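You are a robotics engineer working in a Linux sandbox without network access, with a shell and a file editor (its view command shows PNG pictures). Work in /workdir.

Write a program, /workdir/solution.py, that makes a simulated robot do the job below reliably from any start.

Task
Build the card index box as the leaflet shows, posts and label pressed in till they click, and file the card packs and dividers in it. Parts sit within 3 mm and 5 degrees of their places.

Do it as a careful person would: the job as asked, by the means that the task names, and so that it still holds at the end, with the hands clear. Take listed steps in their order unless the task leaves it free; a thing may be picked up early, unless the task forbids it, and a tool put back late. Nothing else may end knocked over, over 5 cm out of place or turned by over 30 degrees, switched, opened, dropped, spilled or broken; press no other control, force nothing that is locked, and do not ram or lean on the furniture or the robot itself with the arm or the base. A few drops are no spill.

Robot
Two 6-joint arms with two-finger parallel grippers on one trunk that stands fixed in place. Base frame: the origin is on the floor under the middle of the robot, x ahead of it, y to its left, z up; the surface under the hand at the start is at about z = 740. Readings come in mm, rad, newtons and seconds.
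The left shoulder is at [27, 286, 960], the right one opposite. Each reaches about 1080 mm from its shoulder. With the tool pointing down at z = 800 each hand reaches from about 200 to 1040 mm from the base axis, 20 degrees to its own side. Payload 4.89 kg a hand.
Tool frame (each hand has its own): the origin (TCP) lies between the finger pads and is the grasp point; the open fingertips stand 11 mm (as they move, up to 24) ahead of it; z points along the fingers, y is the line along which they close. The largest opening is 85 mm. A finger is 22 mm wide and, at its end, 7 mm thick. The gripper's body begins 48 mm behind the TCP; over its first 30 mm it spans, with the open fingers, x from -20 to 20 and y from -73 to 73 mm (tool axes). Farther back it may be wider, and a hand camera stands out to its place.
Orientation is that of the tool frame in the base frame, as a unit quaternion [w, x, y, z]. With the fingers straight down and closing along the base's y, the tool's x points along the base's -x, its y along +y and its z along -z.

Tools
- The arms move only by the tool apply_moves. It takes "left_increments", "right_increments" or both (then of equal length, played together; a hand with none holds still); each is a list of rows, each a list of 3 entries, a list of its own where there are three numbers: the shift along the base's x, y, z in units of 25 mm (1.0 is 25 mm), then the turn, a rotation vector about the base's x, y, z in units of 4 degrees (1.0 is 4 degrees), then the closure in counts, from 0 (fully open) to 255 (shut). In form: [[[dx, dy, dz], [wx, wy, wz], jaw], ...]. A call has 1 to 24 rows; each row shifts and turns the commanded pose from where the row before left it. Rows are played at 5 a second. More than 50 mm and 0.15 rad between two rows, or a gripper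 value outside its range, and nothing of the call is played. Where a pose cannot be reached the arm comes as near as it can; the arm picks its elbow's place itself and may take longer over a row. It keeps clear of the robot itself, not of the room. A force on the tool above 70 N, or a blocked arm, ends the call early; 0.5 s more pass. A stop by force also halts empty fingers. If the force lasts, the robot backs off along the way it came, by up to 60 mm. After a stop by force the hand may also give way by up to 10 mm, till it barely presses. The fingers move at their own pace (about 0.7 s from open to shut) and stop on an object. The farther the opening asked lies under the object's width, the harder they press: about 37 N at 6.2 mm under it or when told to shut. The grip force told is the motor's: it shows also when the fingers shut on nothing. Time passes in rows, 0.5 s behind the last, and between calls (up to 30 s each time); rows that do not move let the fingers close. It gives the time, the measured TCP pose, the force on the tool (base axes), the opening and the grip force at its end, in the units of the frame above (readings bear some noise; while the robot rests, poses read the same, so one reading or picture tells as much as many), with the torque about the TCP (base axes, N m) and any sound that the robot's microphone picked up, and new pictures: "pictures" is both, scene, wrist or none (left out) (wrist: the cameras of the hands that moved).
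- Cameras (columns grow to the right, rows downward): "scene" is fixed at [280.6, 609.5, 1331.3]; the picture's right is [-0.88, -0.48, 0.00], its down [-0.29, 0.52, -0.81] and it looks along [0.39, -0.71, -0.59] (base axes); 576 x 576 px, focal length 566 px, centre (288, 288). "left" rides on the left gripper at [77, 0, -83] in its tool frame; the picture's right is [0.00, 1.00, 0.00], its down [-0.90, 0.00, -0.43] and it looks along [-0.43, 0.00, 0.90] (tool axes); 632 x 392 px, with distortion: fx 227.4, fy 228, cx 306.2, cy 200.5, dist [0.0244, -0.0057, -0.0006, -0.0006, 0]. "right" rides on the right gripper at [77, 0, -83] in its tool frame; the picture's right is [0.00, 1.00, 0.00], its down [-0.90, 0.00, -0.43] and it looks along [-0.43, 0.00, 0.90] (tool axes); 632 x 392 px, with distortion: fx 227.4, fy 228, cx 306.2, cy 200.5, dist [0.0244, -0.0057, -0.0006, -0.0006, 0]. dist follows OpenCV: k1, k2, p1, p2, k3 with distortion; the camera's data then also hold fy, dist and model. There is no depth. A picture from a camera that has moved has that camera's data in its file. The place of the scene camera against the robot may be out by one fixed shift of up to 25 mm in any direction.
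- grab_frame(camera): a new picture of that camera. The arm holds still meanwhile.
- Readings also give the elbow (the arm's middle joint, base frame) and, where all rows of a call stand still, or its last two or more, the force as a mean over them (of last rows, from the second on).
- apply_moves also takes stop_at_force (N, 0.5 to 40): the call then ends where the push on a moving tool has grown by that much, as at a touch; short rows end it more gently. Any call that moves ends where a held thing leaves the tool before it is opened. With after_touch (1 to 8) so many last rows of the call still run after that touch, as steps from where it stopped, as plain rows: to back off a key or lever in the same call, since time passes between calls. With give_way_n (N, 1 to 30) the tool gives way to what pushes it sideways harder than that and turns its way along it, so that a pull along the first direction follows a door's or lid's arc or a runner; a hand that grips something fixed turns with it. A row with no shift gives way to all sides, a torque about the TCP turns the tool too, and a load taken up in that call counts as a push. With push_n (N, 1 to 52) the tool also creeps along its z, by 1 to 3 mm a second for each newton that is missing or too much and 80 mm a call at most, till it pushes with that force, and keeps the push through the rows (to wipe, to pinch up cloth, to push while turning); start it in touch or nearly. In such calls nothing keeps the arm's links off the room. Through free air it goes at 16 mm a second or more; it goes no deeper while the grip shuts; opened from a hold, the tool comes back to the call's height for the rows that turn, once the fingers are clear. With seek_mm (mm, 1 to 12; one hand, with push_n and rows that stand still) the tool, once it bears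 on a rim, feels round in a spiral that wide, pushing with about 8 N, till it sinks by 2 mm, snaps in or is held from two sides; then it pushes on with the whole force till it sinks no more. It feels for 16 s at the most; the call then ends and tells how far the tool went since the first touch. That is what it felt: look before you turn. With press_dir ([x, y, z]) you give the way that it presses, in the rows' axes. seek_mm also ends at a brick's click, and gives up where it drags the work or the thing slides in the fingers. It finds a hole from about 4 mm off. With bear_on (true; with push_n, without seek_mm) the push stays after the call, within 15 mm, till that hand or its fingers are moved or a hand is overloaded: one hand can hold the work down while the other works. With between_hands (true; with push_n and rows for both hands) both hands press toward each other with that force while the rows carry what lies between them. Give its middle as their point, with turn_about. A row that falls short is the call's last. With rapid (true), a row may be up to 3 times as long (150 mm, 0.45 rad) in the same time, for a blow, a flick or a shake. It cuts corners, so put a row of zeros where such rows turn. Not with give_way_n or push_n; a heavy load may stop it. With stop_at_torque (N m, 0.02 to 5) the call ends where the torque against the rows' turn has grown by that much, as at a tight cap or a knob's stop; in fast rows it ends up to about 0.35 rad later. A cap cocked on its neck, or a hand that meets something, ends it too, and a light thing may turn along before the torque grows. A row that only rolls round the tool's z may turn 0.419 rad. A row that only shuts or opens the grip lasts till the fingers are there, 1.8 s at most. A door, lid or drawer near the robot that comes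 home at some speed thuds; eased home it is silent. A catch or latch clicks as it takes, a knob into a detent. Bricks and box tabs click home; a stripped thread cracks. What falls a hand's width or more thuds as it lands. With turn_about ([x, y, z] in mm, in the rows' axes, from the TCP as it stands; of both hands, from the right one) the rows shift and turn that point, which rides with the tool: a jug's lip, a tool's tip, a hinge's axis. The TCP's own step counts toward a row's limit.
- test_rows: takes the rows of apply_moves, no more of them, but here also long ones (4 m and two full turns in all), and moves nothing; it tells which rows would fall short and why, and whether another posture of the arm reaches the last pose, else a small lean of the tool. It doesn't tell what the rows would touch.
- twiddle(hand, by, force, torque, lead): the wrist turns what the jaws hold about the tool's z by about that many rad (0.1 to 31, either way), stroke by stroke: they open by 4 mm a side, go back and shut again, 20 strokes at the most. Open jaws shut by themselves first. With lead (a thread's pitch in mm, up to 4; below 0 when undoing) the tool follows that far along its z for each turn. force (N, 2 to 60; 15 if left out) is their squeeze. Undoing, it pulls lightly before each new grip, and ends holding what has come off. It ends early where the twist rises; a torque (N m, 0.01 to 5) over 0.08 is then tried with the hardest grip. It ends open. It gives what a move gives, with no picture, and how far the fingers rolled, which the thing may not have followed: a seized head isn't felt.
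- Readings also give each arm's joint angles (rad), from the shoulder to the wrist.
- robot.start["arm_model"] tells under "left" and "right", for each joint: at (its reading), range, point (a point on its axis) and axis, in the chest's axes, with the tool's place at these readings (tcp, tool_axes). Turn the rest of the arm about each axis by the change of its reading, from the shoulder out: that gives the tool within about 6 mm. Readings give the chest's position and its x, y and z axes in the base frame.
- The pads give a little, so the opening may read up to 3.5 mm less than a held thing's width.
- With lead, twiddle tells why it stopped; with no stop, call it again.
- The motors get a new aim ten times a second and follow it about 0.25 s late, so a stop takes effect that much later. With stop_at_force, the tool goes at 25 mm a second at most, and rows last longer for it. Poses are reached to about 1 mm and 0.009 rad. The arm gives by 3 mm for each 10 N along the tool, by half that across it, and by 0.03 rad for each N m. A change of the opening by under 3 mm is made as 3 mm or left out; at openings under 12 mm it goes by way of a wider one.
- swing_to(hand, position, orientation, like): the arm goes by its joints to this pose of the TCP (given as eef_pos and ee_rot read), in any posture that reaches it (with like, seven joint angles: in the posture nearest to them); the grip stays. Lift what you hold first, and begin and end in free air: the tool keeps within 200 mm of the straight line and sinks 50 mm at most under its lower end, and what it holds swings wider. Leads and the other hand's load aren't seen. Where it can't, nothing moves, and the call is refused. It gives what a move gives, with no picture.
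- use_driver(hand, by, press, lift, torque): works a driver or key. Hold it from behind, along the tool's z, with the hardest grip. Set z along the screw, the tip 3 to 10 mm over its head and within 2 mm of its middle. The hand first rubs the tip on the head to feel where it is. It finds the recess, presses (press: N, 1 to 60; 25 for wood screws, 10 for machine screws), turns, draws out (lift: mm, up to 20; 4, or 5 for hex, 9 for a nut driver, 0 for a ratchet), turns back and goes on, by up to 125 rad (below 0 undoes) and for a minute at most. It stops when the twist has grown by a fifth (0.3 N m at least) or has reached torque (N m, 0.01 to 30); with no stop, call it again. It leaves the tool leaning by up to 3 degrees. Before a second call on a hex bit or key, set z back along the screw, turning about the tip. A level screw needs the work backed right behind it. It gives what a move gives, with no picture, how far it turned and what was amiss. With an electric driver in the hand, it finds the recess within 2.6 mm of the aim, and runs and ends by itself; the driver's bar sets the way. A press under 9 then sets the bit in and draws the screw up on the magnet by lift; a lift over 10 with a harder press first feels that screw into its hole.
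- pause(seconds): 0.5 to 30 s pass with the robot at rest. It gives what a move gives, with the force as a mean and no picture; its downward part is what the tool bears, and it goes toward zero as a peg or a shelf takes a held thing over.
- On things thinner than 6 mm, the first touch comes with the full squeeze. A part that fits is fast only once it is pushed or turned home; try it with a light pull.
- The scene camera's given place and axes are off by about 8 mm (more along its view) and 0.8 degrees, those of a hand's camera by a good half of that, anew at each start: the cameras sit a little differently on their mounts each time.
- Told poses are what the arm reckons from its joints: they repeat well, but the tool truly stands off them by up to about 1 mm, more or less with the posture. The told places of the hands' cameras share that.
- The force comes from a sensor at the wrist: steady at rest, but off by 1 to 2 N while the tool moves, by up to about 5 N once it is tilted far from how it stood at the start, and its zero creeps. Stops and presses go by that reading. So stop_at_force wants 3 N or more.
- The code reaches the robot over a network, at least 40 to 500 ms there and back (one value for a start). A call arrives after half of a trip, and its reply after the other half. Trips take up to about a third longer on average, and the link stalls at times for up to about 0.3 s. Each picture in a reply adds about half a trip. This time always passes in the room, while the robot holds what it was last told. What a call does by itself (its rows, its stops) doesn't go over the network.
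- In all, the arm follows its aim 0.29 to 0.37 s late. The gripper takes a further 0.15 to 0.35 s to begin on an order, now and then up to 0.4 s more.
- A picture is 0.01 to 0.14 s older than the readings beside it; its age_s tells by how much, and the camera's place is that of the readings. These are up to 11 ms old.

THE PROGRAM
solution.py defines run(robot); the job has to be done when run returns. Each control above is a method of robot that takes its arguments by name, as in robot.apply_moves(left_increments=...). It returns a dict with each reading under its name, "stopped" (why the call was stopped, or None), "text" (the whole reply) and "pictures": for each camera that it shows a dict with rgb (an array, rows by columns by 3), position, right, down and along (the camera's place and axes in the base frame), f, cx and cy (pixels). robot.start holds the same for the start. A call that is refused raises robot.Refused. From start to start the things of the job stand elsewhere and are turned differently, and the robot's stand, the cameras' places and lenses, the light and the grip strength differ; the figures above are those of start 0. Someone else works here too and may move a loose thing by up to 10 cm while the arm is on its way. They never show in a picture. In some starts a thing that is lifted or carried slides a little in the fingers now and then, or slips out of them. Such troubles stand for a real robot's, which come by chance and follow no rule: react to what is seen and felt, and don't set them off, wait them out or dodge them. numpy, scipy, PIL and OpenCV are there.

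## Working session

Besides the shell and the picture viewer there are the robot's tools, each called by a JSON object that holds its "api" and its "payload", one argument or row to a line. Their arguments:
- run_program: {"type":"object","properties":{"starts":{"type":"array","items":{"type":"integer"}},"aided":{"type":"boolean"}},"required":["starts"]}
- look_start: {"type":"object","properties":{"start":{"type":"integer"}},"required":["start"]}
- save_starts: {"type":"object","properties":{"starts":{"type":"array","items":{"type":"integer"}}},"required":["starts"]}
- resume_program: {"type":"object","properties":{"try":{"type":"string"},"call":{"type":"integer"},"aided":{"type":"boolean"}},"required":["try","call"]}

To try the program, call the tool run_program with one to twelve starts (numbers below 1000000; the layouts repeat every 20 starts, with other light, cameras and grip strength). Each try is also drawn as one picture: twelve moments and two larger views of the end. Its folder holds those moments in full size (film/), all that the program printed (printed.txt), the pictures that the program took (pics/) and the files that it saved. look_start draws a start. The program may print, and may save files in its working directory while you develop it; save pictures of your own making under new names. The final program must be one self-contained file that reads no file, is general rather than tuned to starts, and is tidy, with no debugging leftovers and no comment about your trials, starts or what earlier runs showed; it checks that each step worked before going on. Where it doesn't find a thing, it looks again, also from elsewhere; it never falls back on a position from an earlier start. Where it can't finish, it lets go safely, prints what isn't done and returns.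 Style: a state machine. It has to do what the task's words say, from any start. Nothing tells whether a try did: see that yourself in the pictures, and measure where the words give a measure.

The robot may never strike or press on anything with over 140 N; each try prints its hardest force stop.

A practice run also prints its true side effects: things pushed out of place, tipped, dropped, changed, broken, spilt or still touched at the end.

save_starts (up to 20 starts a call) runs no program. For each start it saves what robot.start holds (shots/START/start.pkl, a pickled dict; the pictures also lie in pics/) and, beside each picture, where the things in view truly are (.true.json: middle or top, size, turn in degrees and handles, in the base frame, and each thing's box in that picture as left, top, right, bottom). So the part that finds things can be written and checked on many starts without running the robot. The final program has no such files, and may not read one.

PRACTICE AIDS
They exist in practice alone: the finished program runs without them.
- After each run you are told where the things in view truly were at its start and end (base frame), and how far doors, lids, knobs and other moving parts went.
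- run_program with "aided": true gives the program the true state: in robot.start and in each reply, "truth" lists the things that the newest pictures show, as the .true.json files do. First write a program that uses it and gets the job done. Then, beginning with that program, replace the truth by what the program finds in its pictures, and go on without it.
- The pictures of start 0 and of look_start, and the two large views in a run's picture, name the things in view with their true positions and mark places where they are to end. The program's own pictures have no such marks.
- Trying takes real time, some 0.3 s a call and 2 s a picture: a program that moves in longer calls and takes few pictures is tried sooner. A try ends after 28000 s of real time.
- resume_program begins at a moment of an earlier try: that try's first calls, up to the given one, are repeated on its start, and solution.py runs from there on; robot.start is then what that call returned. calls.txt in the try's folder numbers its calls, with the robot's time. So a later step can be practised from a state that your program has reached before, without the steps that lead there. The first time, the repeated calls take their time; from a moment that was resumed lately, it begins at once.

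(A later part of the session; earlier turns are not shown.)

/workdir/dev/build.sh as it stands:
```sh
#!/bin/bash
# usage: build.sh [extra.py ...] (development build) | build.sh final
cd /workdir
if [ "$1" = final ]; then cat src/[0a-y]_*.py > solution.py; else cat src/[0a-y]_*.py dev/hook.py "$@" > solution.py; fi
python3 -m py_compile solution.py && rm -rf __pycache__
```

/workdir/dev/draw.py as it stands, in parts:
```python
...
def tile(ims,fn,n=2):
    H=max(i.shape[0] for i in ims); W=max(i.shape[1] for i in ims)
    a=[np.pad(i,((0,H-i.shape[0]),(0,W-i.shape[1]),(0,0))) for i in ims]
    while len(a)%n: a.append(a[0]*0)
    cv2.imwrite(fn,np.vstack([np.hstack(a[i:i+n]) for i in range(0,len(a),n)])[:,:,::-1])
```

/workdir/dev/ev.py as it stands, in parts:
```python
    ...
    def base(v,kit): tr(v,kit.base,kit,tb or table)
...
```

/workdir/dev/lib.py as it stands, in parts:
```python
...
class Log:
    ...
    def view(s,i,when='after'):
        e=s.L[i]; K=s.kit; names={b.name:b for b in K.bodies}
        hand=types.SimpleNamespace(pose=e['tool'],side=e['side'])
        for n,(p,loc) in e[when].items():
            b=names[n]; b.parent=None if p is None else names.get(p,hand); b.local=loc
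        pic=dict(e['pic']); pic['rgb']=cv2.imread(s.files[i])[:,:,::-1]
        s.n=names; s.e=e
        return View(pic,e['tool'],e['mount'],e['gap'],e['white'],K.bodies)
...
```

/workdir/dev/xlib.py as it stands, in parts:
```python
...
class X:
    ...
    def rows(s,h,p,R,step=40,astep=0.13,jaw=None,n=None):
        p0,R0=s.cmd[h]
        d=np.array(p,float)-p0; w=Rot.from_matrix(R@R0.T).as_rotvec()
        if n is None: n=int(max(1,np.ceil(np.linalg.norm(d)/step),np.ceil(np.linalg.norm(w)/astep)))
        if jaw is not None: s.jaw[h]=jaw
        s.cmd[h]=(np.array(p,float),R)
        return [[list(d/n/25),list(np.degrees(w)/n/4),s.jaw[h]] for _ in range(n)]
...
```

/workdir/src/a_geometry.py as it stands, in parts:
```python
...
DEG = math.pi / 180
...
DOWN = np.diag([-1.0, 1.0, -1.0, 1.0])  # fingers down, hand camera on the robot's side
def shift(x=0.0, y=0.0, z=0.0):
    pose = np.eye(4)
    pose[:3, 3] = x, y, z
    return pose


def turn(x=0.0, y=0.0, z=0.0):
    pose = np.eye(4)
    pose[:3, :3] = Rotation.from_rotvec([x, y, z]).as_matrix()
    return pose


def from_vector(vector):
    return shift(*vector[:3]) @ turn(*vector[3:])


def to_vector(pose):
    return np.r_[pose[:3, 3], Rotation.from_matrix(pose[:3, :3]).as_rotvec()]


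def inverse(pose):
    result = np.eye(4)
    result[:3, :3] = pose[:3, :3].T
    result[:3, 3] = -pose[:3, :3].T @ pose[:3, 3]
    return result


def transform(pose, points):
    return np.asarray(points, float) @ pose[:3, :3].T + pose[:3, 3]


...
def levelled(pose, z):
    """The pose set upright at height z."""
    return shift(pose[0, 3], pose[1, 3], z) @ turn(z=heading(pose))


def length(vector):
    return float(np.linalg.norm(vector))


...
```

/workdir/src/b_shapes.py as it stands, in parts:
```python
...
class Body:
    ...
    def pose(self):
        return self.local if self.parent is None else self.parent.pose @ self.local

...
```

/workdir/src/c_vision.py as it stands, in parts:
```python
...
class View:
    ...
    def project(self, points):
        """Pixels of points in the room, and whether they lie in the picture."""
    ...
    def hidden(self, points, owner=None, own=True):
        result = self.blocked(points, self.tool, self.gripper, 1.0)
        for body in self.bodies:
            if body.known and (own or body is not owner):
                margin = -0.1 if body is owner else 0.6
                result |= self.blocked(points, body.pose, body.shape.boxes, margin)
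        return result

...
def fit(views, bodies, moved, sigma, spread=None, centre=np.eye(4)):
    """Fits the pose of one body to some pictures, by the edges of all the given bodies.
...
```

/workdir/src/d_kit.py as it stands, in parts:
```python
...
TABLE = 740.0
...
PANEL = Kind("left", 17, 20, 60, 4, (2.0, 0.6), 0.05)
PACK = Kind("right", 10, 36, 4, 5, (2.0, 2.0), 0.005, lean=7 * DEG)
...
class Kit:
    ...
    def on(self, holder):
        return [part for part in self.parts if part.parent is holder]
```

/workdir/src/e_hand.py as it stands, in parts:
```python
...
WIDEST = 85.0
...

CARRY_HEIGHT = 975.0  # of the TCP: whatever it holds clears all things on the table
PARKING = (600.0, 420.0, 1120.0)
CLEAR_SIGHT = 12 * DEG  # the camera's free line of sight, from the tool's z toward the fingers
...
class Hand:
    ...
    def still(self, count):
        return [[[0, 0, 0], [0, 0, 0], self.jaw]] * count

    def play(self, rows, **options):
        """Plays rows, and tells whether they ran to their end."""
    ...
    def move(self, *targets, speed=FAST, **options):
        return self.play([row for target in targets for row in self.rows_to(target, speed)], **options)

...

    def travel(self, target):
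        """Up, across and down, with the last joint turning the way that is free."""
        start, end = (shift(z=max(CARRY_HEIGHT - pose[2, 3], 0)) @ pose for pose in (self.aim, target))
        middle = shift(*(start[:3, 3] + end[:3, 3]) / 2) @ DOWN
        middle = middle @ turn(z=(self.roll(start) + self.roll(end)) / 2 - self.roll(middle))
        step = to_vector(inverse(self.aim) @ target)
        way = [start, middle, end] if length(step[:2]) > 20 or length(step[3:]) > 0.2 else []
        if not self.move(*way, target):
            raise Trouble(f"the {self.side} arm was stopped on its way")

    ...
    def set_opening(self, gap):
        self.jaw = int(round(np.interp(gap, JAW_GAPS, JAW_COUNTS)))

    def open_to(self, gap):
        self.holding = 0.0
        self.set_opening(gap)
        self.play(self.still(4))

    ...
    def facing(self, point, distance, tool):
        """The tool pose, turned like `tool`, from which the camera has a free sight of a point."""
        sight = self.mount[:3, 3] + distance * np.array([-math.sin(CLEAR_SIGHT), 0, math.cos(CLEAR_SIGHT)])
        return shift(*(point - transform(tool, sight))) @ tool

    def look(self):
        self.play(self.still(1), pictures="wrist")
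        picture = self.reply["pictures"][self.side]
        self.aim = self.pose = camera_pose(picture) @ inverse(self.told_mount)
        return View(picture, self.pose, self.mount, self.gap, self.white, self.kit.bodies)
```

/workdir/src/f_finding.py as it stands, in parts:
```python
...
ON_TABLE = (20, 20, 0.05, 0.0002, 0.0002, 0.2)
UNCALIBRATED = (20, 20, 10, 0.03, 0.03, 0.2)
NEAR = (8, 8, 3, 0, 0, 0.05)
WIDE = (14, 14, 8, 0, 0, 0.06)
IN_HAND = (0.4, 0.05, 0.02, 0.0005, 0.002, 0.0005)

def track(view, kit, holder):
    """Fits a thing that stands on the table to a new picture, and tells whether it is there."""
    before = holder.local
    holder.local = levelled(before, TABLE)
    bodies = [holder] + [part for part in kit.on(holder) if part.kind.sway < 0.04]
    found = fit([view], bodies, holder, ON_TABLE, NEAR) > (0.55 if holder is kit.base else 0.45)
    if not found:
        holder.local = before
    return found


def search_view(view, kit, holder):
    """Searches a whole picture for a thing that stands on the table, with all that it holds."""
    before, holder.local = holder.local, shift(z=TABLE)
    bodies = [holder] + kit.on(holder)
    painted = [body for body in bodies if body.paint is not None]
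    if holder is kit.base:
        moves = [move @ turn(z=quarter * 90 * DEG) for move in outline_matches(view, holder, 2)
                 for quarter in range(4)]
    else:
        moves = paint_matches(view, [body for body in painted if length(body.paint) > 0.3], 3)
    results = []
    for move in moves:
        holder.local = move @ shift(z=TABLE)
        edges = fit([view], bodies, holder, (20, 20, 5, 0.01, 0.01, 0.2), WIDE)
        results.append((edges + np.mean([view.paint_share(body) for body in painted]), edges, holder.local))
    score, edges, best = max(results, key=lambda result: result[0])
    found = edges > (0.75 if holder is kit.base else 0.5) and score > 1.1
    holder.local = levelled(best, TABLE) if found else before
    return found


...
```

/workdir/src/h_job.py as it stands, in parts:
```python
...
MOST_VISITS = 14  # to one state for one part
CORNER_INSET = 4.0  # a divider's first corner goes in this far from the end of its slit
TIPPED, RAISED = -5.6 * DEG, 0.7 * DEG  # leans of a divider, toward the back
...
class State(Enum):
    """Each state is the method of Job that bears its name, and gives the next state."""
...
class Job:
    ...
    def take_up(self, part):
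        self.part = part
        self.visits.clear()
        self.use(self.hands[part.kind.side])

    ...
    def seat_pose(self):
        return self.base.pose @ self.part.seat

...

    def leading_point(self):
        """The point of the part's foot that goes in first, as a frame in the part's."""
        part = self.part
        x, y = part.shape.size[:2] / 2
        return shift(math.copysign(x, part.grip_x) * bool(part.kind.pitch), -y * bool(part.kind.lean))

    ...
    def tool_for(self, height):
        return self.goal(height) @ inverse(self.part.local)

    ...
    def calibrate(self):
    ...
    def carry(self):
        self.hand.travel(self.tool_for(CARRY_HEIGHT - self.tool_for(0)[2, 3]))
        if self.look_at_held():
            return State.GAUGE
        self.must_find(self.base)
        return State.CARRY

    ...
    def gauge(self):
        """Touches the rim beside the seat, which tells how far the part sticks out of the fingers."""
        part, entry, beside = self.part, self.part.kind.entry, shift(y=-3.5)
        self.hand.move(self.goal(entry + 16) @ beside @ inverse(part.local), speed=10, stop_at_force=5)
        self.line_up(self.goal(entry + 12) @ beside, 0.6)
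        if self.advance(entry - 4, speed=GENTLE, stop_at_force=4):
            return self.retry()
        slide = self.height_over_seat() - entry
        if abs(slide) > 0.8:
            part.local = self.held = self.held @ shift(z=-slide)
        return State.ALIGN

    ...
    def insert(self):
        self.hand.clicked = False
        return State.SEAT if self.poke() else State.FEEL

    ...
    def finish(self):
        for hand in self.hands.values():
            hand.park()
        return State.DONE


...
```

View /workdir/pics/a.png

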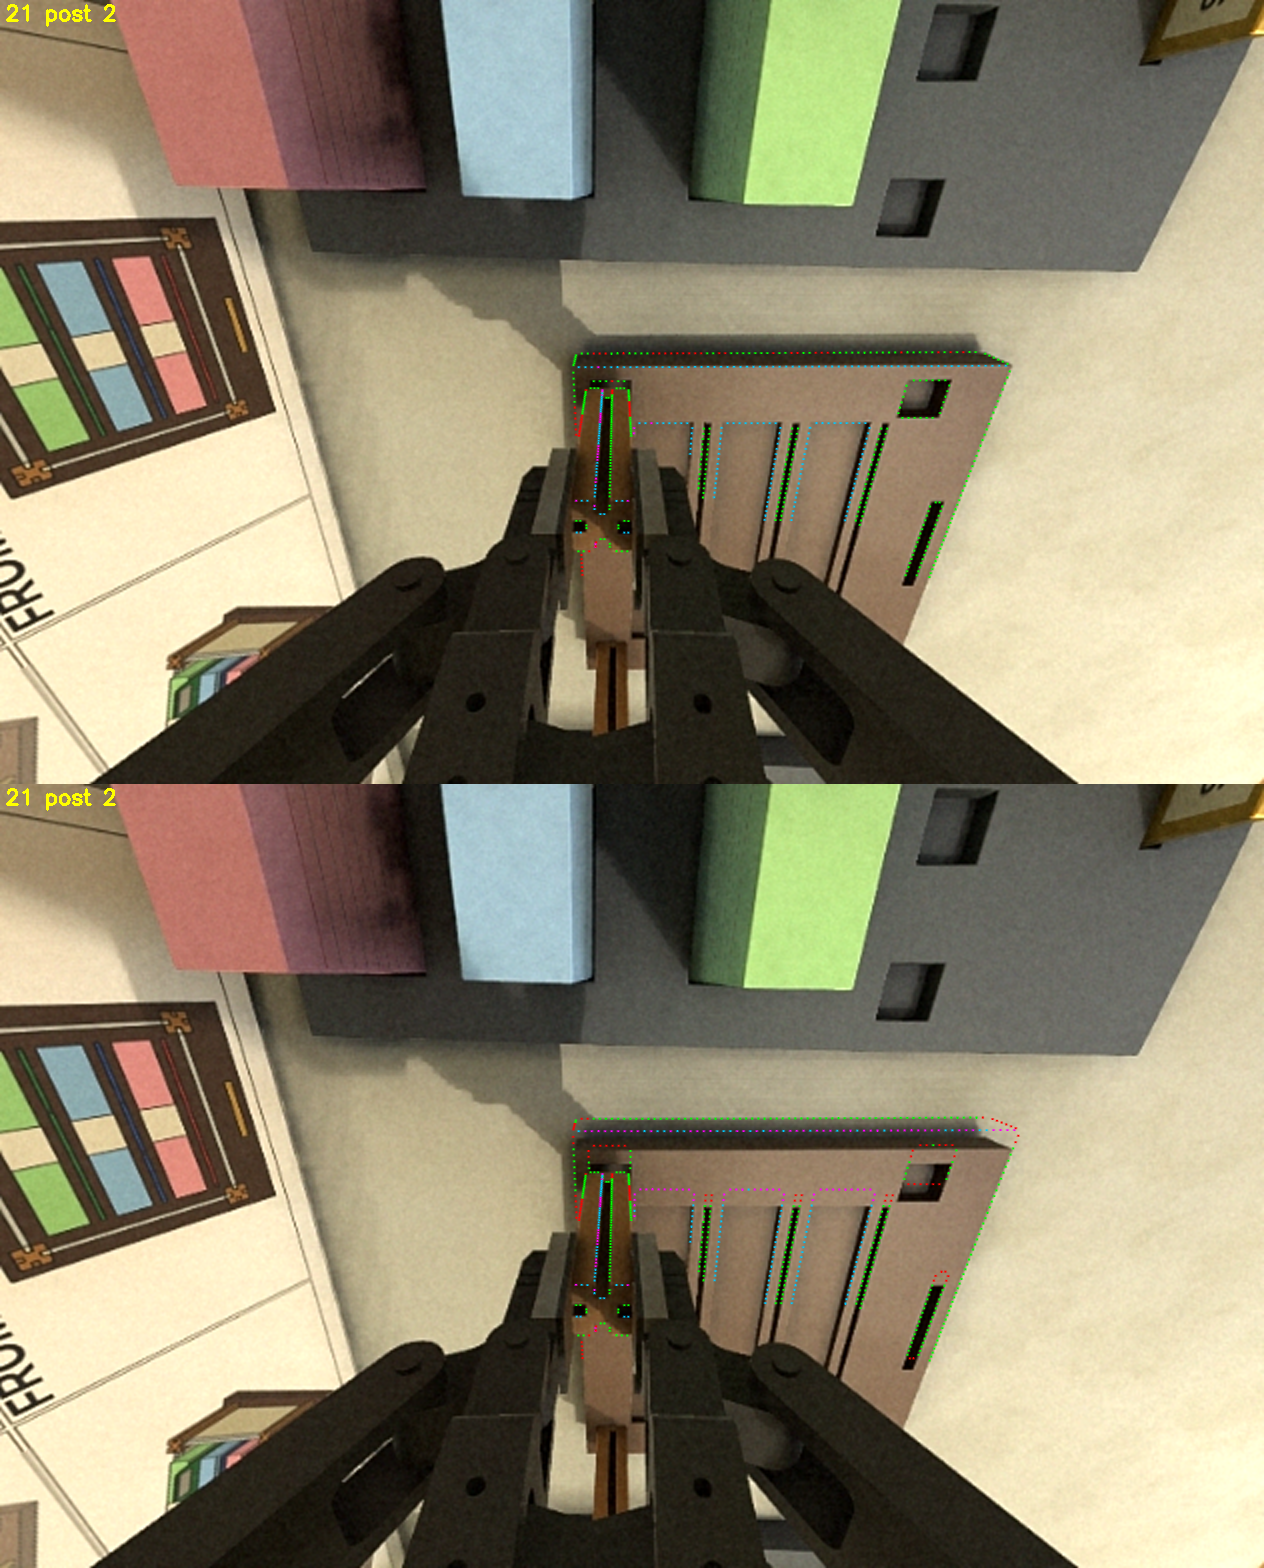

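```bash
cd /workdir; python3 - <<'E'
import re
p='src/f_finding.py'; s=open(p).read()
old=s[s.index('def track('):s.index('def search_view')]
new='''def track(view, kit, holder):
    """Fits a thing that stands on the table to a new picture, and tells whether it is there."""
    before, results = holder.local, []
    bodies = [holder] + [part for part in kit.on(holder) if part.kind.sway < 0.04]
    for spread, handicap in ((CLOSE, 0.0), (NEAR, 0.05)):
        holder.local = levelled(before, TABLE)
        results.append((fit([view], bodies, holder, ON_TABLE, spread) - handicap, holder.local))
    edges, best = max(results, key=lambda result: result[0])
    found = edges > (0.55 if holder is kit.base else 0.45)
    holder.local = best if found else before
    return found


'''
s=s.replace(old,new).replace("NEAR = (8, 8, 3, 0, 0, 0.05)\n","CLOSE = (2, 2, 1, 0, 0, 0.015)\nNEAR = (8, 8, 3, 0, 0, 0.05)\n")
open(p,'w').write(s)
p='src/h_job.py'; s=open(p).read()
s=s.replace("part, entry, beside = self.part, self.part.kind.entry, shift(y=-3.5)","part, entry = self.part, self.part.kind.entry\n        beside = shift(y=-5.5 if part.kind is PACK else -3.5)")
open(p,'w').write(s)
E
cat > dev/t10.py <<'E'
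from lib import *
for run in ('024_start100','024_start103','024_start107','024_start114'):
  g=Log(run); rows=[]
  for i,e in enumerate(g.L):
    if e['state'] not in ('find','carry','align','settle','check','straighten'): continue
    v=g.view(i,'before'); K=g.kit; part=g.n[e['part']]
    b=K.base if e['state']!='find' else part.parent
    if b is None or not b.known or b.shape is None: continue
    b0=b.local.copy(); r=[]
    bodies=[b]+[p for p in K.on(b) if p.kind.sway<0.04]
    for spread in (CLOSE,NEAR):
        b.local=levelled(b0,TABLE); s=fit([v],bodies,b,ON_TABLE,spread); r.append((s,b.local))
    d=length((r[0][1]-r[1][1])[:3,3]); rows.append(max(r[0][0],r[1][0]))
    if d>0.3 or rows[-1]<0.68: print(run,i,e['state'],e['part'],b.name,'%.2f %.2f'%(r[0][0],r[1][0]),to_vector(inverse(b0)@r[0][1])[:2],to_vector(inverse(b0)@r[1][1])[:2])
  print(run,np.percentile(rows,[0,10,50]))
E
cd dev; python3 t10.py
```

```text
024_start100 29 align post 4 base 0.68 0.68 [ 0.29 -0.17] [ 0.29 -0.17]
024_start100 74 align blue divider base 0.66 0.66 [0.17 0.26] [0.18 0.26]
024_start100 85 align red divider base 0.61 0.62 [-0.4  -0.01] [-0.4  -0.01]
024_start100 [0.62 0.71 0.85]
024_start103 15 find post 1 card rack 0.67 0.67 [ 1.33 -1.65] [ 1.33 -1.65]
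024_start103 19 find post 2 card rack 0.66 0.66 [-0.03  0.66] [-0.03  0.66]
024_start103 23 find post 3 card rack 0.63 0.63 [0.12 0.13] [0.12 0.13]
024_start103 52 find green pack card rack 0.59 0.59 [-1.21  0.41] [-1.21  0.41]
024_start103 90 check pink pack base 0.64 0.64 [-0.18 -0.54] [-0.18 -0.54]
024_start103 93 align red divider base 0.66 0.65 [ 0.26 -0.19] [ 0.32 -0.19]
024_start103 94 check red divider base 0.67 0.67 [-0.23  0.32] [-0.23  0.32]
024_start103 95 straighten red divider base 0.65 0.65 [-0.7  -0.37] [-0.73 -0.37]
024_start103 96 straighten red divider base 0.64 0.65 [ 0.41 -0.15] [ 0.7  -0.17]
024_start103 97 straighten red divider base 0.66 0.67 [-0.06  0.13] [-0.04  0.12]
024_start103 98 straighten red divider base 0.67 0.68 [-0.17  0.1 ] [-0.12  0.1 ]
024_start103 99 straighten blue divider base 0.66 0.66 [-0.05 -0.  ] [-0.05 -0.  ]
024_start103 [0.59 0.66 0.83]
024_start107 89 straighten blue divider base 0.67 0.67 [0.63 0.04] [0.63 0.03]
024_start107 [0.67 0.75 0.87]
024_start114 21 align post 2 base 0.92 0.79 [ 0.37 -0.07] [ 7.95 -0.12]
024_start114 22 carry post 2 base 0.83 0.94 [-1.29  0.09] [-7.99  0.08]
024_start114 23 align post 2 base 0.84 0.80 [0.02 0.08] [ 7.67 -0.03]
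024_start114 24 carry post 2 base 0.81 0.95 [-0.85 -0.24] [-7.68 -0.25]
024_start114 25 align post 2 base 0.87 0.78 [-0.08 -0.07] [ 7.48 -0.1 ]
024_start114 26 carry post 2 base 0.82 0.94 [-0.97  0.05] [-7.68  0.03]
024_start114 27 align post 2 base 0.85 0.79 [0.12 0.04] [7.73 0.02]
024_start114 28 carry post 2 base 0.79 0.94 [-0.8  -0.04] [-7.64 -0.04]
024_start114 29 align post 2 base 0.90 0.80 [0.28 0.09] [7.83 0.02]
024_start114 30 carry post 2 base 0.81 0.94 [-1.22  0.31] [-7.94  0.29]
024_start114 31 align post 2 base 0.90 0.80 [-0.36 -0.13] [ 7.57 -0.17]
024_start114 32 carry post 2 base 0.82 0.95 [ 0.27 -0.01] [-7.58 -0.05]
024_start114 41 find post 4 card rack 0.64 0.64 [0.02 0.02] [0.02 0.02]
024_start114 42 find post 4 card rack 0.63 0.63 [-0.02 -0.05] [-0.02 -0.05]
024_start114 [0.63 0.71 0.9 ]
```

```bash
cd /workdir; python3 - <<'E'
import pickle,json,glob,numpy as np
L=pickle.load(open('runs/024_start114/log.pkl','rb'))
for t in L[-1]['truth']: print(t)
for s in range(20):
    f=glob.glob('shots/%d/pics/*scene*.true.json'%s)
    if not f: continue
    T=json.load(open(f[0])); T=T if isinstance(T,list) else T.get('things',T)
    print(s,[(t['name'][:14],np.round(t['centre']).astype(int).tolist(),t.get('yaw')) for t in T if 'centre' in t and any(w in t['name'] for w in ('leaf','base','rack','tray','stand','block'))])
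E
ls runs/024_start114; sed -n 1,12p runs/024_start114/calls.txt | cut -c1-200
```

```text
{'name': 'index box base', 'centre': [722.0, -4.0, 748.0], 'size': [178.0, 167.0, 16.0], 'yaw': -89.0, 'tilt': 0, 'foot_top_z': [740.0, 756.0]}
{'name': 'long box panel', 'centre': [630.0, 255.0, 775.0], 'size': [141.0, 3.0, 58.0], 'yaw': -90.0, 'tilt': 2, 'foot_top_z': [746.0, 804.0]}
{'name': 'short box panel', 'centre': [672.0, 255.0, 775.0], 'size': [115.0, 3.0, 58.0], 'yaw': -90.0, 'tilt': 2, 'foot_top_z': [746.0, 804.0]}
{'name': 'long box panel', 'centre': [714.0, 255.0, 775.0], 'size': [141.0, 3.0, 58.0], 'yaw': -90.0, 'tilt': 3, 'foot_top_z': [746.0, 804.0]}
{'name': 'short box panel', 'centre': [756.0, 255.0, 775.0], 'size': [115.0, 3.0, 58.0], 'yaw': -90.0, 'tilt': 2, 'foot_top_z': [746.0, 804.0]}
{'name': 'red divider', 'centre': [795.0, 255.0, 795.0], 'size': [127.0, 2.0, 98.0], 'yaw': -90.0, 'tilt': 2, 'foot_top_z': [746.0, 844.0]}
{'name': 'blue divider', 'centre': [837.0, 255.0, 795.0], 'size': [127.0, 2.0, 98.0], 'yaw': -90.0, 'tilt': 2, 'foot_top_z': [746.0, 844.0]}
{'name': 'green divider', 'centre': [879.0, 255.0, 795.0], 'size': [127.0, 2.0, 98.0], 'yaw': -90.0, 'tilt': 2, 'foot_top_z': [746.0, 844.0]}
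{'name': 'pink card pack', 'centre': [869.0, -215.0, 784.0], 'size': [127.0, 22.0, 76.0], 'yaw': -90.0, 'tilt': 0, 'foot_top_z': [746.0, 822.0]}
{'name': 'blue card pack', 'centre': [813.0, -215.0, 784.0], 'size': [127.0, 22.0, 76.0], 'yaw': -90.0, 'tilt': 0, 'foot_top_z': [746.0, 822.0]}
{'name': 'green card pack', 'centre': [757.0, -215.0, 784.0], 'size': [127.0, 22.0, 76.0], 'yaw': -90.0, 'tilt': 0, 'foot_top_z': [746.0, 822.0]}
{'name': 'grooved corner post', 'centre': [790.0, 73.0, 782.0], 'size': [16.0, 16.0, 68.0], 'yaw': -88.0, 'tilt': 0, 'foot_top_z': [748.0, 816.0]}
{'name': 'grooved corner post', 'centre': [793.0, -77.0, 782.0], 'size': [16.0, 16.0, 68.0], 'yaw': -89.0, 'tilt': 0, 'foot_top_z': [748.0, 816.0]}
{'name': 'grooved corner post', 'centre': [666.0, 70.0, 782.0], 'size': [16.0, 16.0, 68.0], 'yaw': -89.0, 'tilt': 0, 'foot_top_z': [748.0, 816.0]}
{'name': 'grooved corner post', 'centre': [713.0, -16.0, 764.0], 'size': [16.0, 16.0, 68.0], 'yaw': 131.0, 'tilt': 90, 'foot_top_z': [756.0, 772.0]}
{'name': 'brass label holder', 'centre': [637.0, -215.0, 763.0], 'size': [50.0, 5.0, 34.0], 'yaw': -90.0, 'tilt': 0, 'foot_top_z': [746.0, 780.0]}
0 [('index box base', [601, 23, 748], -134.0)]
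1 [('index box base', [643, -7, 748], 93.0)]
2 [('index box base', [621, -85, 748], 64.0)]
3 [('index box base', [655, 27, 748], -140.0)]
4 [('index box base', [561, -41, 748], 29.0)]
5 [('index box base', [663, 11, 748], -165.0)]
6 [('index box base', [614, 23, 748], -155.0), ('panel rack', [605, 255, 749], -90.0)]
7 [('index box base', [717, -81, 748], -117.0)]
8 [('index box base', [628, 9, 748], -101.0)]
9 [('index box base', [634, -2, 748], -99.0)]
10 [('index box base', [681, -61, 748], -94.0)]
11 [('index box base', [669, 14, 748], 178.0)]
12 [('index box base', [644, 3, 748], 20.0)]
13 [('index box base', [577, -60, 748], -84.0)]
14 [('index box base', [722, -4, 748], -88.0)]
15 [('index box base', [662, 2, 748], 159.0)]
16 [('index box base', [665, 19, 748], -88.0)]
17 [('index box base', [556, -52, 748], -8.0)]
18 [('index box base', [610, 23, 748], -7.0)]
19 [('index box base', [732, -54, 748], -166.0)]
calls.txt
film
film.png
log.pkl
pics
printed.txt
solution.py
texts.txt
trace.txt
1 2.6 s apply_moves
2 5.4 s apply_moves
3 6.4 s apply_moves
4 9.9 s apply_moves
5 10.9 s apply_moves
6 14.6 s apply_moves
7 15.6 s apply_moves
8 17.6 s apply_moves
9 18.6 s apply_moves
10 22.3 s apply_moves
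11 23.3 s apply_moves
12 27.1 s apply_moves
```

View /workdir/start0/pics/000_scene.png

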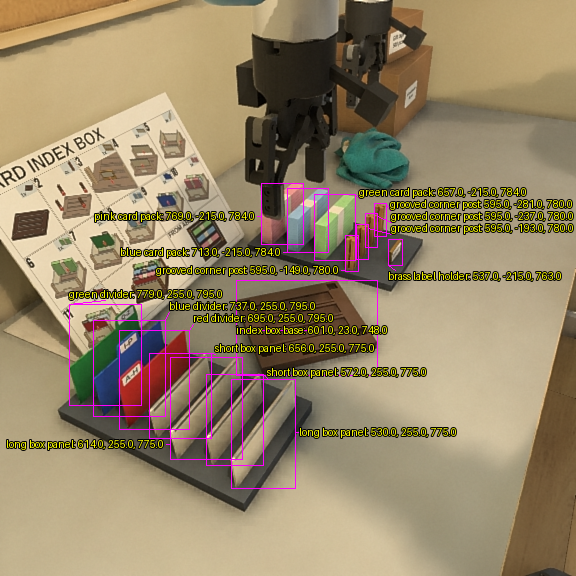

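```bash
cd /workdir; cat > dev/t11.py <<'E'
from lib import *
ims=[]
for name in ('label holder','blue divider','green pack','post 1','back panel'):
  C=[]
  for run in ('024_start100','024_start103','024_start107'):
    g=Log(run)
    for i,e in enumerate(g.L):
        v=g.view(i); b=g.n[name]
        if not b.known or (b.parent is not None and not isinstance(b.parent,Body)): continue
        pts=transform(b.pose,b.shape.inner); px,ins=v.project(pts)
        vis=(ins&~v.hidden(pts,b,own=False)).mean()
        eye=transform(inverse(b.pose),v.camera[:3,3]); d=length(eye)
        C.append((vis*eye[1]/d**3,run,i,px.mean(0),np.ptp(px,axis=0).max()))
  C.sort(key=lambda c:c[0])
  for c in (C[0],C[2],C[-1],C[-3]):
    g=Log(c[1]); im=cv2.imread(g.files[c[2]])[:,:,::-1]; r=int(c[4]*0.8)+8
    p=cv2.getRectSubPix(np.ascontiguousarray(im),(2*r,2*r),tuple(map(float,c[3])))
    p=cv2.resize(p,(300,300),interpolation=cv2.INTER_CUBIC); cv2.putText(p,('front ' if c[0]<0 else 'back ')+name,(3,15),0,.5,(255,255,0),1); ims.append(p)
tile(ims,'/workdir/pics/a.png',4)
E
cd dev; python3 t11.py; cat draw.py | head -40
```

```text
import numpy as np, cv2
def overlay(S,view,bodies,Z=2,crop=None):
    im=cv2.resize(np.clip(view.rgb*1.2,0,255).astype(np.uint8),None,fx=Z,fy=Z,interpolation=cv2.INTER_CUBIC)
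    for b in bodies:
        if not b.known: continue
        e=S.Edges(view,[b],1.5)
        if not len(e.points): continue
        off,st=e.peaks(1.5); px=view.project(e.points)[0]
        for p,o,s,x in zip(px,off,st,e.expected):
            c=(0,255,0) if s>0 and abs(o)<.8 else (255,0,0)
            if not x: c=(0,200,255) if c[1] else (255,0,255)
            cv2.circle(im,tuple(np.rint(((p+.5)*Z-.5)*8).astype(int)),4 if Z<3 else 8,c,-1,cv2.LINE_AA,3)
    if crop: im=im[crop[1]*Z:crop[3]*Z,crop[0]*Z:crop[2]*Z]
    return im
def tile(ims,fn,n=2):
    H=max(i.shape[0] for i in ims); W=max(i.shape[1] for i in ims)
    a=[np.pad(i,((0,H-i.shape[0]),(0,W-i.shape[1]),(0,0))) for i in ims]
    while len(a)%n: a.append(a[0]*0)
    cv2.imwrite(fn,np.vstack([np.hstack(a[i:i+n]) for i in range(0,len(a),n)])[:,:,::-1])
```

View /workdir/pics/a.png

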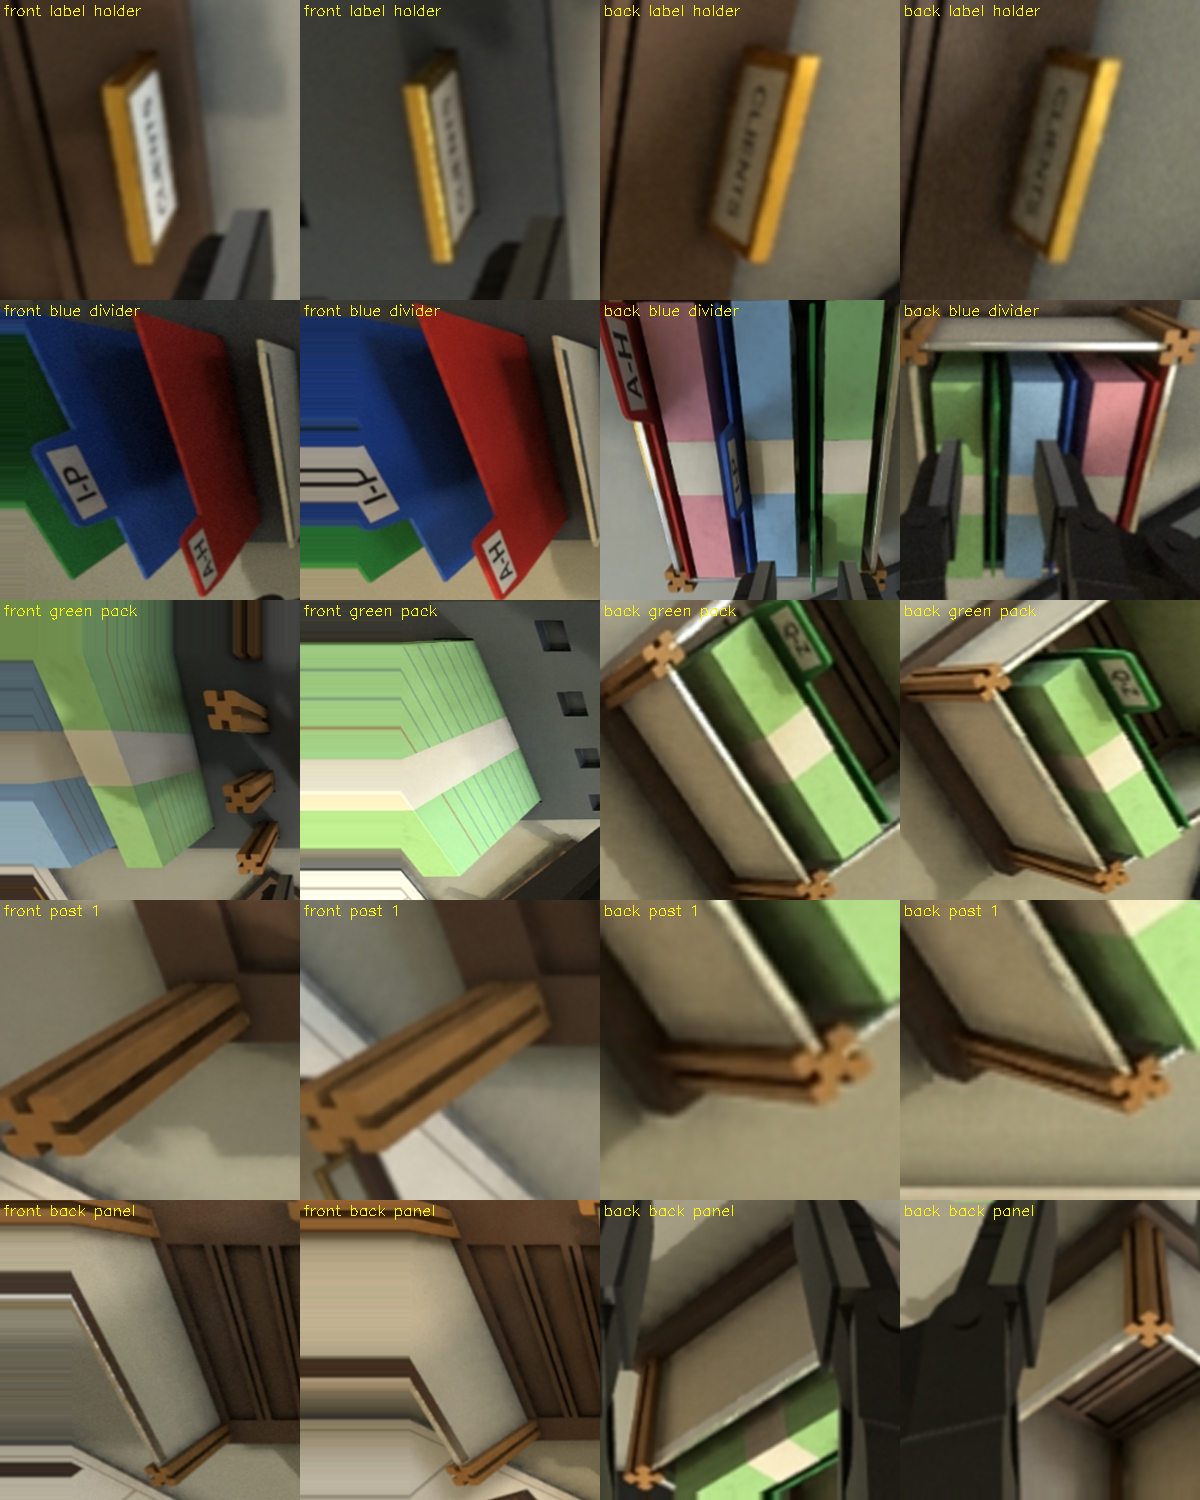

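```bash
cd /workdir; python3 - <<'E'
p='src/e_hand.py'; s=open(p).read()
s=s.replace('''    def travel(self, target):
        """Up, across and down, with the last joint turning the way that is free."""
        start, end = (shift(z=max(CARRY_HEIGHT - pose[2, 3], 0)) @ pose for pose in (self.aim, target))''','''    def travel(self, target, height=TRAVEL_HEIGHT):
        """Up, across and down, with the last joint turning the way that is free."""
        start, end = (shift(z=max(height - pose[2, 3], 0)) @ pose for pose in (self.aim, target))''')
s=s.replace("CARRY_HEIGHT = 975.0","TRAVEL_HEIGHT = 975.0")
open(p,'w').write(s)
p='src/h_job.py'; s=open(p).read()
s=s.replace('''        self.hand.travel(self.tool_for(CARRY_HEIGHT - self.tool_for(0)[2, 3]))
''','''        target = self.tool_for(self.clear_height() - self.seat_pose()[2, 3])
        self.hand.travel(target, target[2, 3])
''')
s=s.replace('''    def leading_point(self):''','''    def clear_height(self):
        """The height at which the part's foot clears all that stands between its rack and the base."""
        others = [part for part in self.kit.parts if part.known and part.parent in (self.part.rack, self.base, None)]
        return max(part.pose[2, 3] + part.shape.size[2] for part in others) + CLEARANCE

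    def leading_point(self):''')
s=s.replace("CORNER_INSET = 4.0","CLEARANCE = 25.0  # under a part that is carried\nCORNER_INSET = 4.0")
open(p,'w').write(s)
E
cat > dev/x9.py <<'E'


# drop dataset
def _drop(job, part, rng):
    job.take_up(part)
    st = State.FIND
    while st is not State.CARRY:
        st = getattr(job, st.name.lower())()
    h = job.hand
    target = job.tool_for(job.clear_height() - job.seat_pose()[2, 3])
    start = shift(z=target[2, 3] - h.aim[2, 3]) @ h.aim
    share = float(np.clip(rng.uniform(-0.1, 1.3), 0, 1))
    mid = start @ from_vector(to_vector(inverse(start) @ target) * share)
    mid[:3, 3] = start[:3, 3] + (target[:3, 3] - start[:3, 3]) * share
    if share == 1: mid = shift(z=-rng.uniform(0, 20)) @ mid
    h.move(start, mid)
    part.parent, part.local, part.last_seen = None, None, part.pose
    h.open_to(part.shape.size[1] + 8)
    h.play(h.still(5))
    print('dropped', part.name, 'share %.2f' % share, part.last_seen[:3, 3], h.reply.get('heard'))
    h.set_opening(WIDEST)
    P = np.r_[part.last_seen[:2, 3], TABLE + 20]
    job._state = 'locate'
    for tx, ty in ((0, 0), (22, 0), (10, 24), (-8, 12), (-8, -12), (10, -24)):
        T = h.facing(P, 290, turn(ty * DEG, -tx * DEG * -1, 0) @ turn(y=CLEAR_SIGHT) @ DOWN if False else turn(ty * DEG, -tx * DEG, 0) @ turn(y=CLEAR_SIGHT) @ DOWN)
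        h.move(shift(z=max(0, T[2, 3] - h.aim[2, 3])) @ h.aim, T)
        h.look()
def _build(job, part):
    job.take_up(part)
    st = State.FIND
    while st not in (State.NEXT_STEP, State.STRAIGHTEN):
        st = getattr(job, st.name.lower())()
def _DEV(job):
    rng = np.random.default_rng(int(job.robot.start['right_eef_pos'][0] * 10) + int(job.robot.start['pictures']['left']['f'] * 100))
    job.calibrate()
    for part in job.kit.parts:
        if MODE == 0 and part.kind is PANEL: break
        if MODE == 1 and part.kind is PACK: break
        try:
            (_drop if any(w in part.name for w in DROP) else _build)(job, part, *([rng] if any(w in part.name for w in DROP) else []))
        except (Slipped, Trouble) as e:
            print('exception', part.name, repr(e)); part.parent, part.local = None, None
    job.finish()
E
sed -i 's/ if False else turn(ty \* DEG, -tx \* DEG, 0) @ turn(y=CLEAR_SIGHT) @ DOWN)/)/; s/turn(ty \* DEG, -tx \* DEG \* -1, 0)/turn(ty * DEG, -tx * DEG, 0)/' dev/x9.py; grep -n "h.facing" dev/x9.py
echo "MODE=0; DROP=('post 2','post 4','label')" > dev/m.py; dev/build.sh dev/x9.py dev/m.py; python3 -c "
import sys; sys.path.insert(0,'dev')
from lib import *
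print((turn(0,-22*DEG,0)@turn(y=CLEAR_SIGHT)@DOWN)[:3,2])"
```

```text
25:        T = h.facing(P, 290, turn(ty * DEG, -tx * DEG, 0) @ turn(y=CLEAR_SIGHT) @ DOWN)
[ 0.17  0.   -0.98]
```

{"api": "run_program", "payload": {
  "starts": [0,2,7,13,14],
  "aided": true
}}

```text
start 0: the program ran to its end; ended at 350 s after 157 calls; force stops 0; side effects: none; picture: runs/025_start0/film.png
truly, at the start (base frame, mm): index box base middle [601.0, 23.0, 748.0], turned -134.0 degrees; long box panel middle [530.0, 255.0, 775.0], turned -90.0 degrees; short box panel middle [572.0, 255.0, 775.0], turned -90.0 degrees; long box panel middle [614.0, 255.0, 775.0], turned -90.0 degrees; short box panel middle [656.0, 255.0, 775.0], turned -90.0 degrees; red divider middle [695.0, 255.0, 795.0], turned -90.0 degrees; blue divider middle [737.0, 255.0, 795.0], turned -90.0 degrees; green divider middle [779.0, 255.0, 795.0], turned -90.0 degrees; pink card pack middle [769.0, -215.0, 784.0], turned -90.0 degrees; blue card pack middle [713.0, -215.0, 784.0], turned -90.0 degrees; green card pack middle [657.0, -215.0, 784.0], turned -90.0 degrees; grooved corner post middle [595.0, -149.0, 780.0], turned -90.0 degrees; grooved corner post middle [595.0, -193.0, 780.0], turned -90.0 degrees; grooved corner post middle [595.0, -237.0, 780.0], turned -90.0 degrees; grooved corner post middle [595.0, -281.0, 780.0], turned -90.0 degrees; brass label holder middle [537.0, -215.0, 763.0], turned -90.0 degrees
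truly, at the end (base frame, mm): index box base middle [600.0, 21.0, 748.0], turned -134.0 degrees; long box panel middle [530.0, 255.0, 775.0], turned -90.0 degrees; short box panel middle [572.0, 255.0, 775.0], turned -90.0 degrees; long box panel middle [614.0, 255.0, 775.0], turned -90.0 degrees; short box panel middle [656.0, 255.0, 775.0], turned -90.0 degrees; red divider middle [695.0, 255.0, 795.0], turned -90.0 degrees; blue divider middle [737.0, 255.0, 795.0], turned -90.0 degrees; green divider middle [779.0, 255.0, 795.0], turned -90.0 degrees; pink card pack middle [769.0, -215.0, 784.0], turned -90.0 degrees; blue card pack middle [713.0, -215.0, 784.0], turned -90.0 degrees; green card pack middle [657.0, -215.0, 784.0], turned -90.0 degrees; grooved corner post middle [702.0, 27.0, 782.0], turned -134.0 degrees; grooved corner post middle [615.0, -105.0, 763.0], turned -44.0 degrees; grooved corner post middle [613.0, 113.0, 782.0], turned -134.0 degrees; grooved corner post middle [525.0, -79.0, 748.0], turned -149.0 degrees; brass label holder middle [569.0, 76.0, 758.0], turned -140.0 degrees
dropped post 2 share 0.54 [ 597.09 -131.57  847.07] None
dropped post 4 share 0.54 [ 547.5  -124.63  846.8 ] None
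dropped label holder share 1.00 [545.54  74.34 833.38] None
cpu 10 s, 157 calls, 44 looks

start 2: the program ran to its end; ended at 313 s after 151 calls; force stops 0; side effects: none; picture: runs/025_start2/film.png
truly, at the start (base frame, mm): index box base middle [621.0, -85.0, 748.0], turned 64.0 degrees; long box panel middle [480.0, 155.0, 775.0], turned -90.0 degrees; short box panel middle [522.0, 155.0, 775.0], turned -90.0 degrees; long box panel middle [564.0, 155.0, 775.0], turned -90.0 degrees; short box panel middle [606.0, 155.0, 775.0], turned -90.0 degrees; red divider middle [645.0, 155.0, 795.0], turned -90.0 degrees; blue divider middle [687.0, 155.0, 795.0], turned -90.0 degrees; green divider middle [729.0, 155.0, 795.0], turned -90.0 degrees; pink card pack middle [719.0, -315.0, 784.0], turned -90.0 degrees; blue card pack middle [663.0, -315.0, 784.0], turned -90.0 degrees; green card pack middle [607.0, -315.0, 784.0], turned -90.0 degrees; grooved corner post middle [545.0, -249.0, 780.0], turned -90.0 degrees; grooved corner post middle [545.0, -293.0, 780.0], turned -90.0 degrees; grooved corner post middle [545.0, -337.0, 780.0], turned -90.0 degrees; grooved corner post middle [545.0, -381.0, 780.0], turned -90.0 degrees; brass label holder middle [487.0, -315.0, 763.0], turned -90.0 degrees
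truly, at the end (base frame, mm): index box base middle [620.0, -85.0, 748.0], turned 64.0 degrees; long box panel middle [480.0, 155.0, 775.0], turned -90.0 degrees; short box panel middle [522.0, 155.0, 775.0], turned -90.0 degrees; long box panel middle [564.0, 155.0, 775.0], turned -90.0 degrees; short box panel middle [606.0, 155.0, 775.0], turned -90.0 degrees; red divider middle [645.0, 155.0, 795.0], turned -90.0 degrees; blue divider middle [687.0, 155.0, 795.0], turned -90.0 degrees; green divider middle [729.0, 155.0, 795.0], turned -90.0 degrees; pink card pack middle [719.0, -315.0, 784.0], turned -90.0 degrees; blue card pack middle [663.0, -315.0, 784.0], turned -90.0 degrees; green card pack middle [607.0, -315.0, 784.0], turned -90.0 degrees; grooved corner post middle [525.0, -121.0, 782.0], turned 64.0 degrees; grooved corner post middle [556.0, -253.0, 762.0], turned -4.0 degrees; grooved corner post middle [636.0, -176.0, 782.0], turned 64.0 degrees; grooved corner post middle [637.0, -201.0, 748.0], turned 64.0 degrees; brass label holder middle [584.0, -207.0, 750.0], turned -15.0 degrees
exception post 2 Slipped()
dropped post 4 share 0.59 [ 637.97 -181.27  846.55] None
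dropped label holder share 0.40 [ 566.66 -236.37  845.99] None
cpu 9 s, 151 calls, 38 looks

start 7: the program ran to its end; ended at 324 s after 157 calls; force stops 0; side effects: none; picture: runs/025_start7/film.png
truly, at the start (base frame, mm): index box base middle [717.0, -81.0, 748.0], turned -117.0 degrees; long box panel middle [580.0, 155.0, 775.0], turned -90.0 degrees; short box panel middle [622.0, 155.0, 775.0], turned -90.0 degrees; long box panel middle [664.0, 155.0, 775.0], turned -90.0 degrees; short box panel middle [706.0, 155.0, 775.0], turned -90.0 degrees; red divider middle [745.0, 155.0, 795.0], turned -90.0 degrees; blue divider middle [787.0, 155.0, 795.0], turned -90.0 degrees; green divider middle [829.0, 155.0, 795.0], turned -90.0 degrees; pink card pack middle [819.0, -315.0, 784.0], turned -90.0 degrees; blue card pack middle [763.0, -315.0, 784.0], turned -90.0 degrees; green card pack middle [707.0, -315.0, 784.0], turned -90.0 degrees; grooved corner post middle [645.0, -249.0, 780.0], turned -90.0 degrees; grooved corner post middle [645.0, -293.0, 780.0], turned -90.0 degrees; grooved corner post middle [645.0, -337.0, 780.0], turned -90.0 degrees; grooved corner post middle [645.0, -381.0, 780.0], turned -90.0 degrees; brass label holder middle [587.0, -315.0, 763.0], turned -90.0 degrees
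truly, at the end (base frame, mm): index box base middle [717.0, -81.0, 748.0], turned -117.0 degrees; long box panel middle [580.0, 155.0, 775.0], turned -90.0 degrees; short box panel middle [622.0, 155.0, 775.0], turned -90.0 degrees; long box panel middle [664.0, 155.0, 775.0], turned -90.0 degrees; short box panel middle [706.0, 155.0, 775.0], turned -90.0 degrees; red divider middle [745.0, 155.0, 795.0], turned -90.0 degrees; blue divider middle [787.0, 155.0, 795.0], turned -90.0 degrees; green divider middle [829.0, 155.0, 795.0], turned -90.0 degrees; pink card pack middle [819.0, -315.0, 784.0], turned -90.0 degrees; blue card pack middle [763.0, -315.0, 784.0], turned -90.0 degrees; green card pack middle [707.0, -315.0, 784.0], turned -90.0 degrees; grooved corner post middle [813.0, -46.0, 782.0], turned -117.0 degrees; grooved corner post middle [674.0, -197.0, 748.0], turned 9.0 degrees; grooved corner post middle [703.0, 11.0, 782.0], turned -117.0 degrees; grooved corner post middle [545.0, -176.0, 748.0], turned -74.0 degrees; brass label holder middle [647.0, -63.0, 773.0], turned -116.0 degrees
dropped post 2 share 0.87 [ 732.2  -196.28  847.82] None
dropped post 4 share 0.95 [ 633.62 -135.98  847.91] None
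dropped label holder share 0.94 [646.33 -63.94 847.07] None
cpu 9 s, 157 calls, 44 looks

start 13: the program ran to its end; ended at 294 s after 131 calls; force stops 0; side effects: none; picture: runs/025_start13/film.png
truly, at the start (base frame, mm): index box base middle [577.0, -60.0, 748.0], turned -84.0 degrees; long box panel middle [480.0, 205.0, 775.0], turned -90.0 degrees; short box panel middle [522.0, 205.0, 775.0], turned -90.0 degrees; long box panel middle [564.0, 205.0, 775.0], turned -90.0 degrees; short box panel middle [606.0, 205.0, 775.0], turned -90.0 degrees; red divider middle [645.0, 205.0, 795.0], turned -90.0 degrees; blue divider middle [687.0, 205.0, 795.0], turned -90.0 degrees; green divider middle [729.0, 205.0, 795.0], turned -90.0 degrees; pink card pack middle [770.0, -334.0, 778.0], turned -84.0 degrees; blue card pack middle [663.0, -265.0, 784.0], turned -90.0 degrees; green card pack middle [607.0, -265.0, 784.0], turned -90.0 degrees; grooved corner post middle [545.0, -199.0, 780.0], turned -90.0 degrees; grooved corner post middle [545.0, -243.0, 780.0], turned -90.0 degrees; grooved corner post middle [545.0, -287.0, 780.0], turned -90.0 degrees; grooved corner post middle [545.0, -331.0, 780.0], turned -90.0 degrees; brass label holder middle [487.0, -265.0, 763.0], turned -90.0 degrees
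truly, at the end (base frame, mm): index box base middle [577.0, -60.0, 748.0], turned -84.0 degrees; long box panel middle [480.0, 205.0, 775.0], turned -90.0 degrees; short box panel middle [522.0, 205.0, 775.0], turned -90.0 degrees; long box panel middle [564.0, 205.0, 775.0], turned -90.0 degrees; short box panel middle [606.0, 205.0, 775.0], turned -90.0 degrees; red divider middle [645.0, 205.0, 795.0], turned -90.0 degrees; blue divider middle [687.0, 205.0, 795.0], turned -90.0 degrees; green divider middle [729.0, 205.0, 795.0], turned -90.0 degrees; pink card pack middle [770.0, -334.0, 778.0], turned -84.0 degrees; blue card pack middle [663.0, -265.0, 784.0], turned -90.0 degrees; green card pack middle [607.0, -265.0, 784.0], turned -90.0 degrees; grooved corner post middle [535.0, -170.0, 748.0], turned 88.0 degrees; grooved corner post middle [565.0, -244.0, 773.0], turned -90.0 degrees; grooved corner post middle [515.0, 10.0, 782.0], turned -84.0 degrees; grooved corner post middle [553.0, -379.0, 748.0], turned -170.0 degrees; brass label holder middle [502.0, -67.0, 766.0], turned -84.0 degrees
exception post 1 Slipped()
dropped post 2 share 0.00 [ 545.39 -243.24  847.35] None
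dropped post 4 share 0.00 [ 545.9  -331.19  846.6 ] None
dropped label holder share 1.00 [502.4  -67.32 829.45] None
cpu 9 s, 131 calls, 41 looks

start 14: the program ran to its end; ended at 299 s after 157 calls; force stops 0; side effects: none; picture: runs/025_start14/film.png
truly, at the start (base frame, mm): index box base middle [722.0, -4.0, 748.0], turned -88.0 degrees; long box panel middle [630.0, 255.0, 775.0], turned -90.0 degrees; short box panel middle [672.0, 255.0, 775.0], turned -90.0 degrees; long box panel middle [714.0, 255.0, 775.0], turned -90.0 degrees; short box panel middle [756.0, 255.0, 775.0], turned -90.0 degrees; red divider middle [795.0, 255.0, 795.0], turned -90.0 degrees; blue divider middle [837.0, 255.0, 795.0], turned -90.0 degrees; green divider middle [879.0, 255.0, 795.0], turned -90.0 degrees; pink card pack middle [869.0, -215.0, 784.0], turned -90.0 degrees; blue card pack middle [813.0, -215.0, 784.0], turned -90.0 degrees; green card pack middle [757.0, -215.0, 784.0], turned -90.0 degrees; grooved corner post middle [695.0, -149.0, 780.0], turned -90.0 degrees; grooved corner post middle [695.0, -193.0, 780.0], turned -90.0 degrees; grooved corner post middle [695.0, -237.0, 780.0], turned -90.0 degrees; grooved corner post middle [695.0, -281.0, 780.0], turned -90.0 degrees; brass label holder middle [637.0, -215.0, 763.0], turned -90.0 degrees
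truly, at the end (base frame, mm): index box base middle [721.0, -4.0, 748.0], turned -88.0 degrees; long box panel middle [630.0, 255.0, 775.0], turned -90.0 degrees; short box panel middle [672.0, 255.0, 775.0], turned -90.0 degrees; long box panel middle [714.0, 255.0, 775.0], turned -90.0 degrees; short box panel middle [756.0, 255.0, 775.0], turned -90.0 degrees; red divider middle [795.0, 255.0, 795.0], turned -90.0 degrees; blue divider middle [837.0, 255.0, 795.0], turned -90.0 degrees; green divider middle [879.0, 255.0, 795.0], turned -90.0 degrees; pink card pack middle [869.0, -215.0, 784.0], turned -90.0 degrees; blue card pack middle [813.0, -215.0, 784.0], turned -90.0 degrees; green card pack middle [757.0, -215.0, 784.0], turned -90.0 degrees; grooved corner post middle [789.0, 73.0, 782.0], turned -88.0 degrees; grooved corner post middle [836.0, -35.0, 756.0], turned -177.0 degrees; grooved corner post middle [665.0, 70.0, 782.0], turned -88.0 degrees; grooved corner post middle [669.0, -80.0, 783.0], turned -88.0 degrees; brass label holder middle [644.0, -46.0, 773.0], turned -89.0 degrees
dropped post 2 share 1.00 [793.98 -77.5  829.54] None
dropped post 4 share 1.00 [669.29 -80.03 838.13] None
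dropped label holder share 0.74 [645.29 -60.81 846.69] None
cpu 10 s, 157 calls, 44 looks
```

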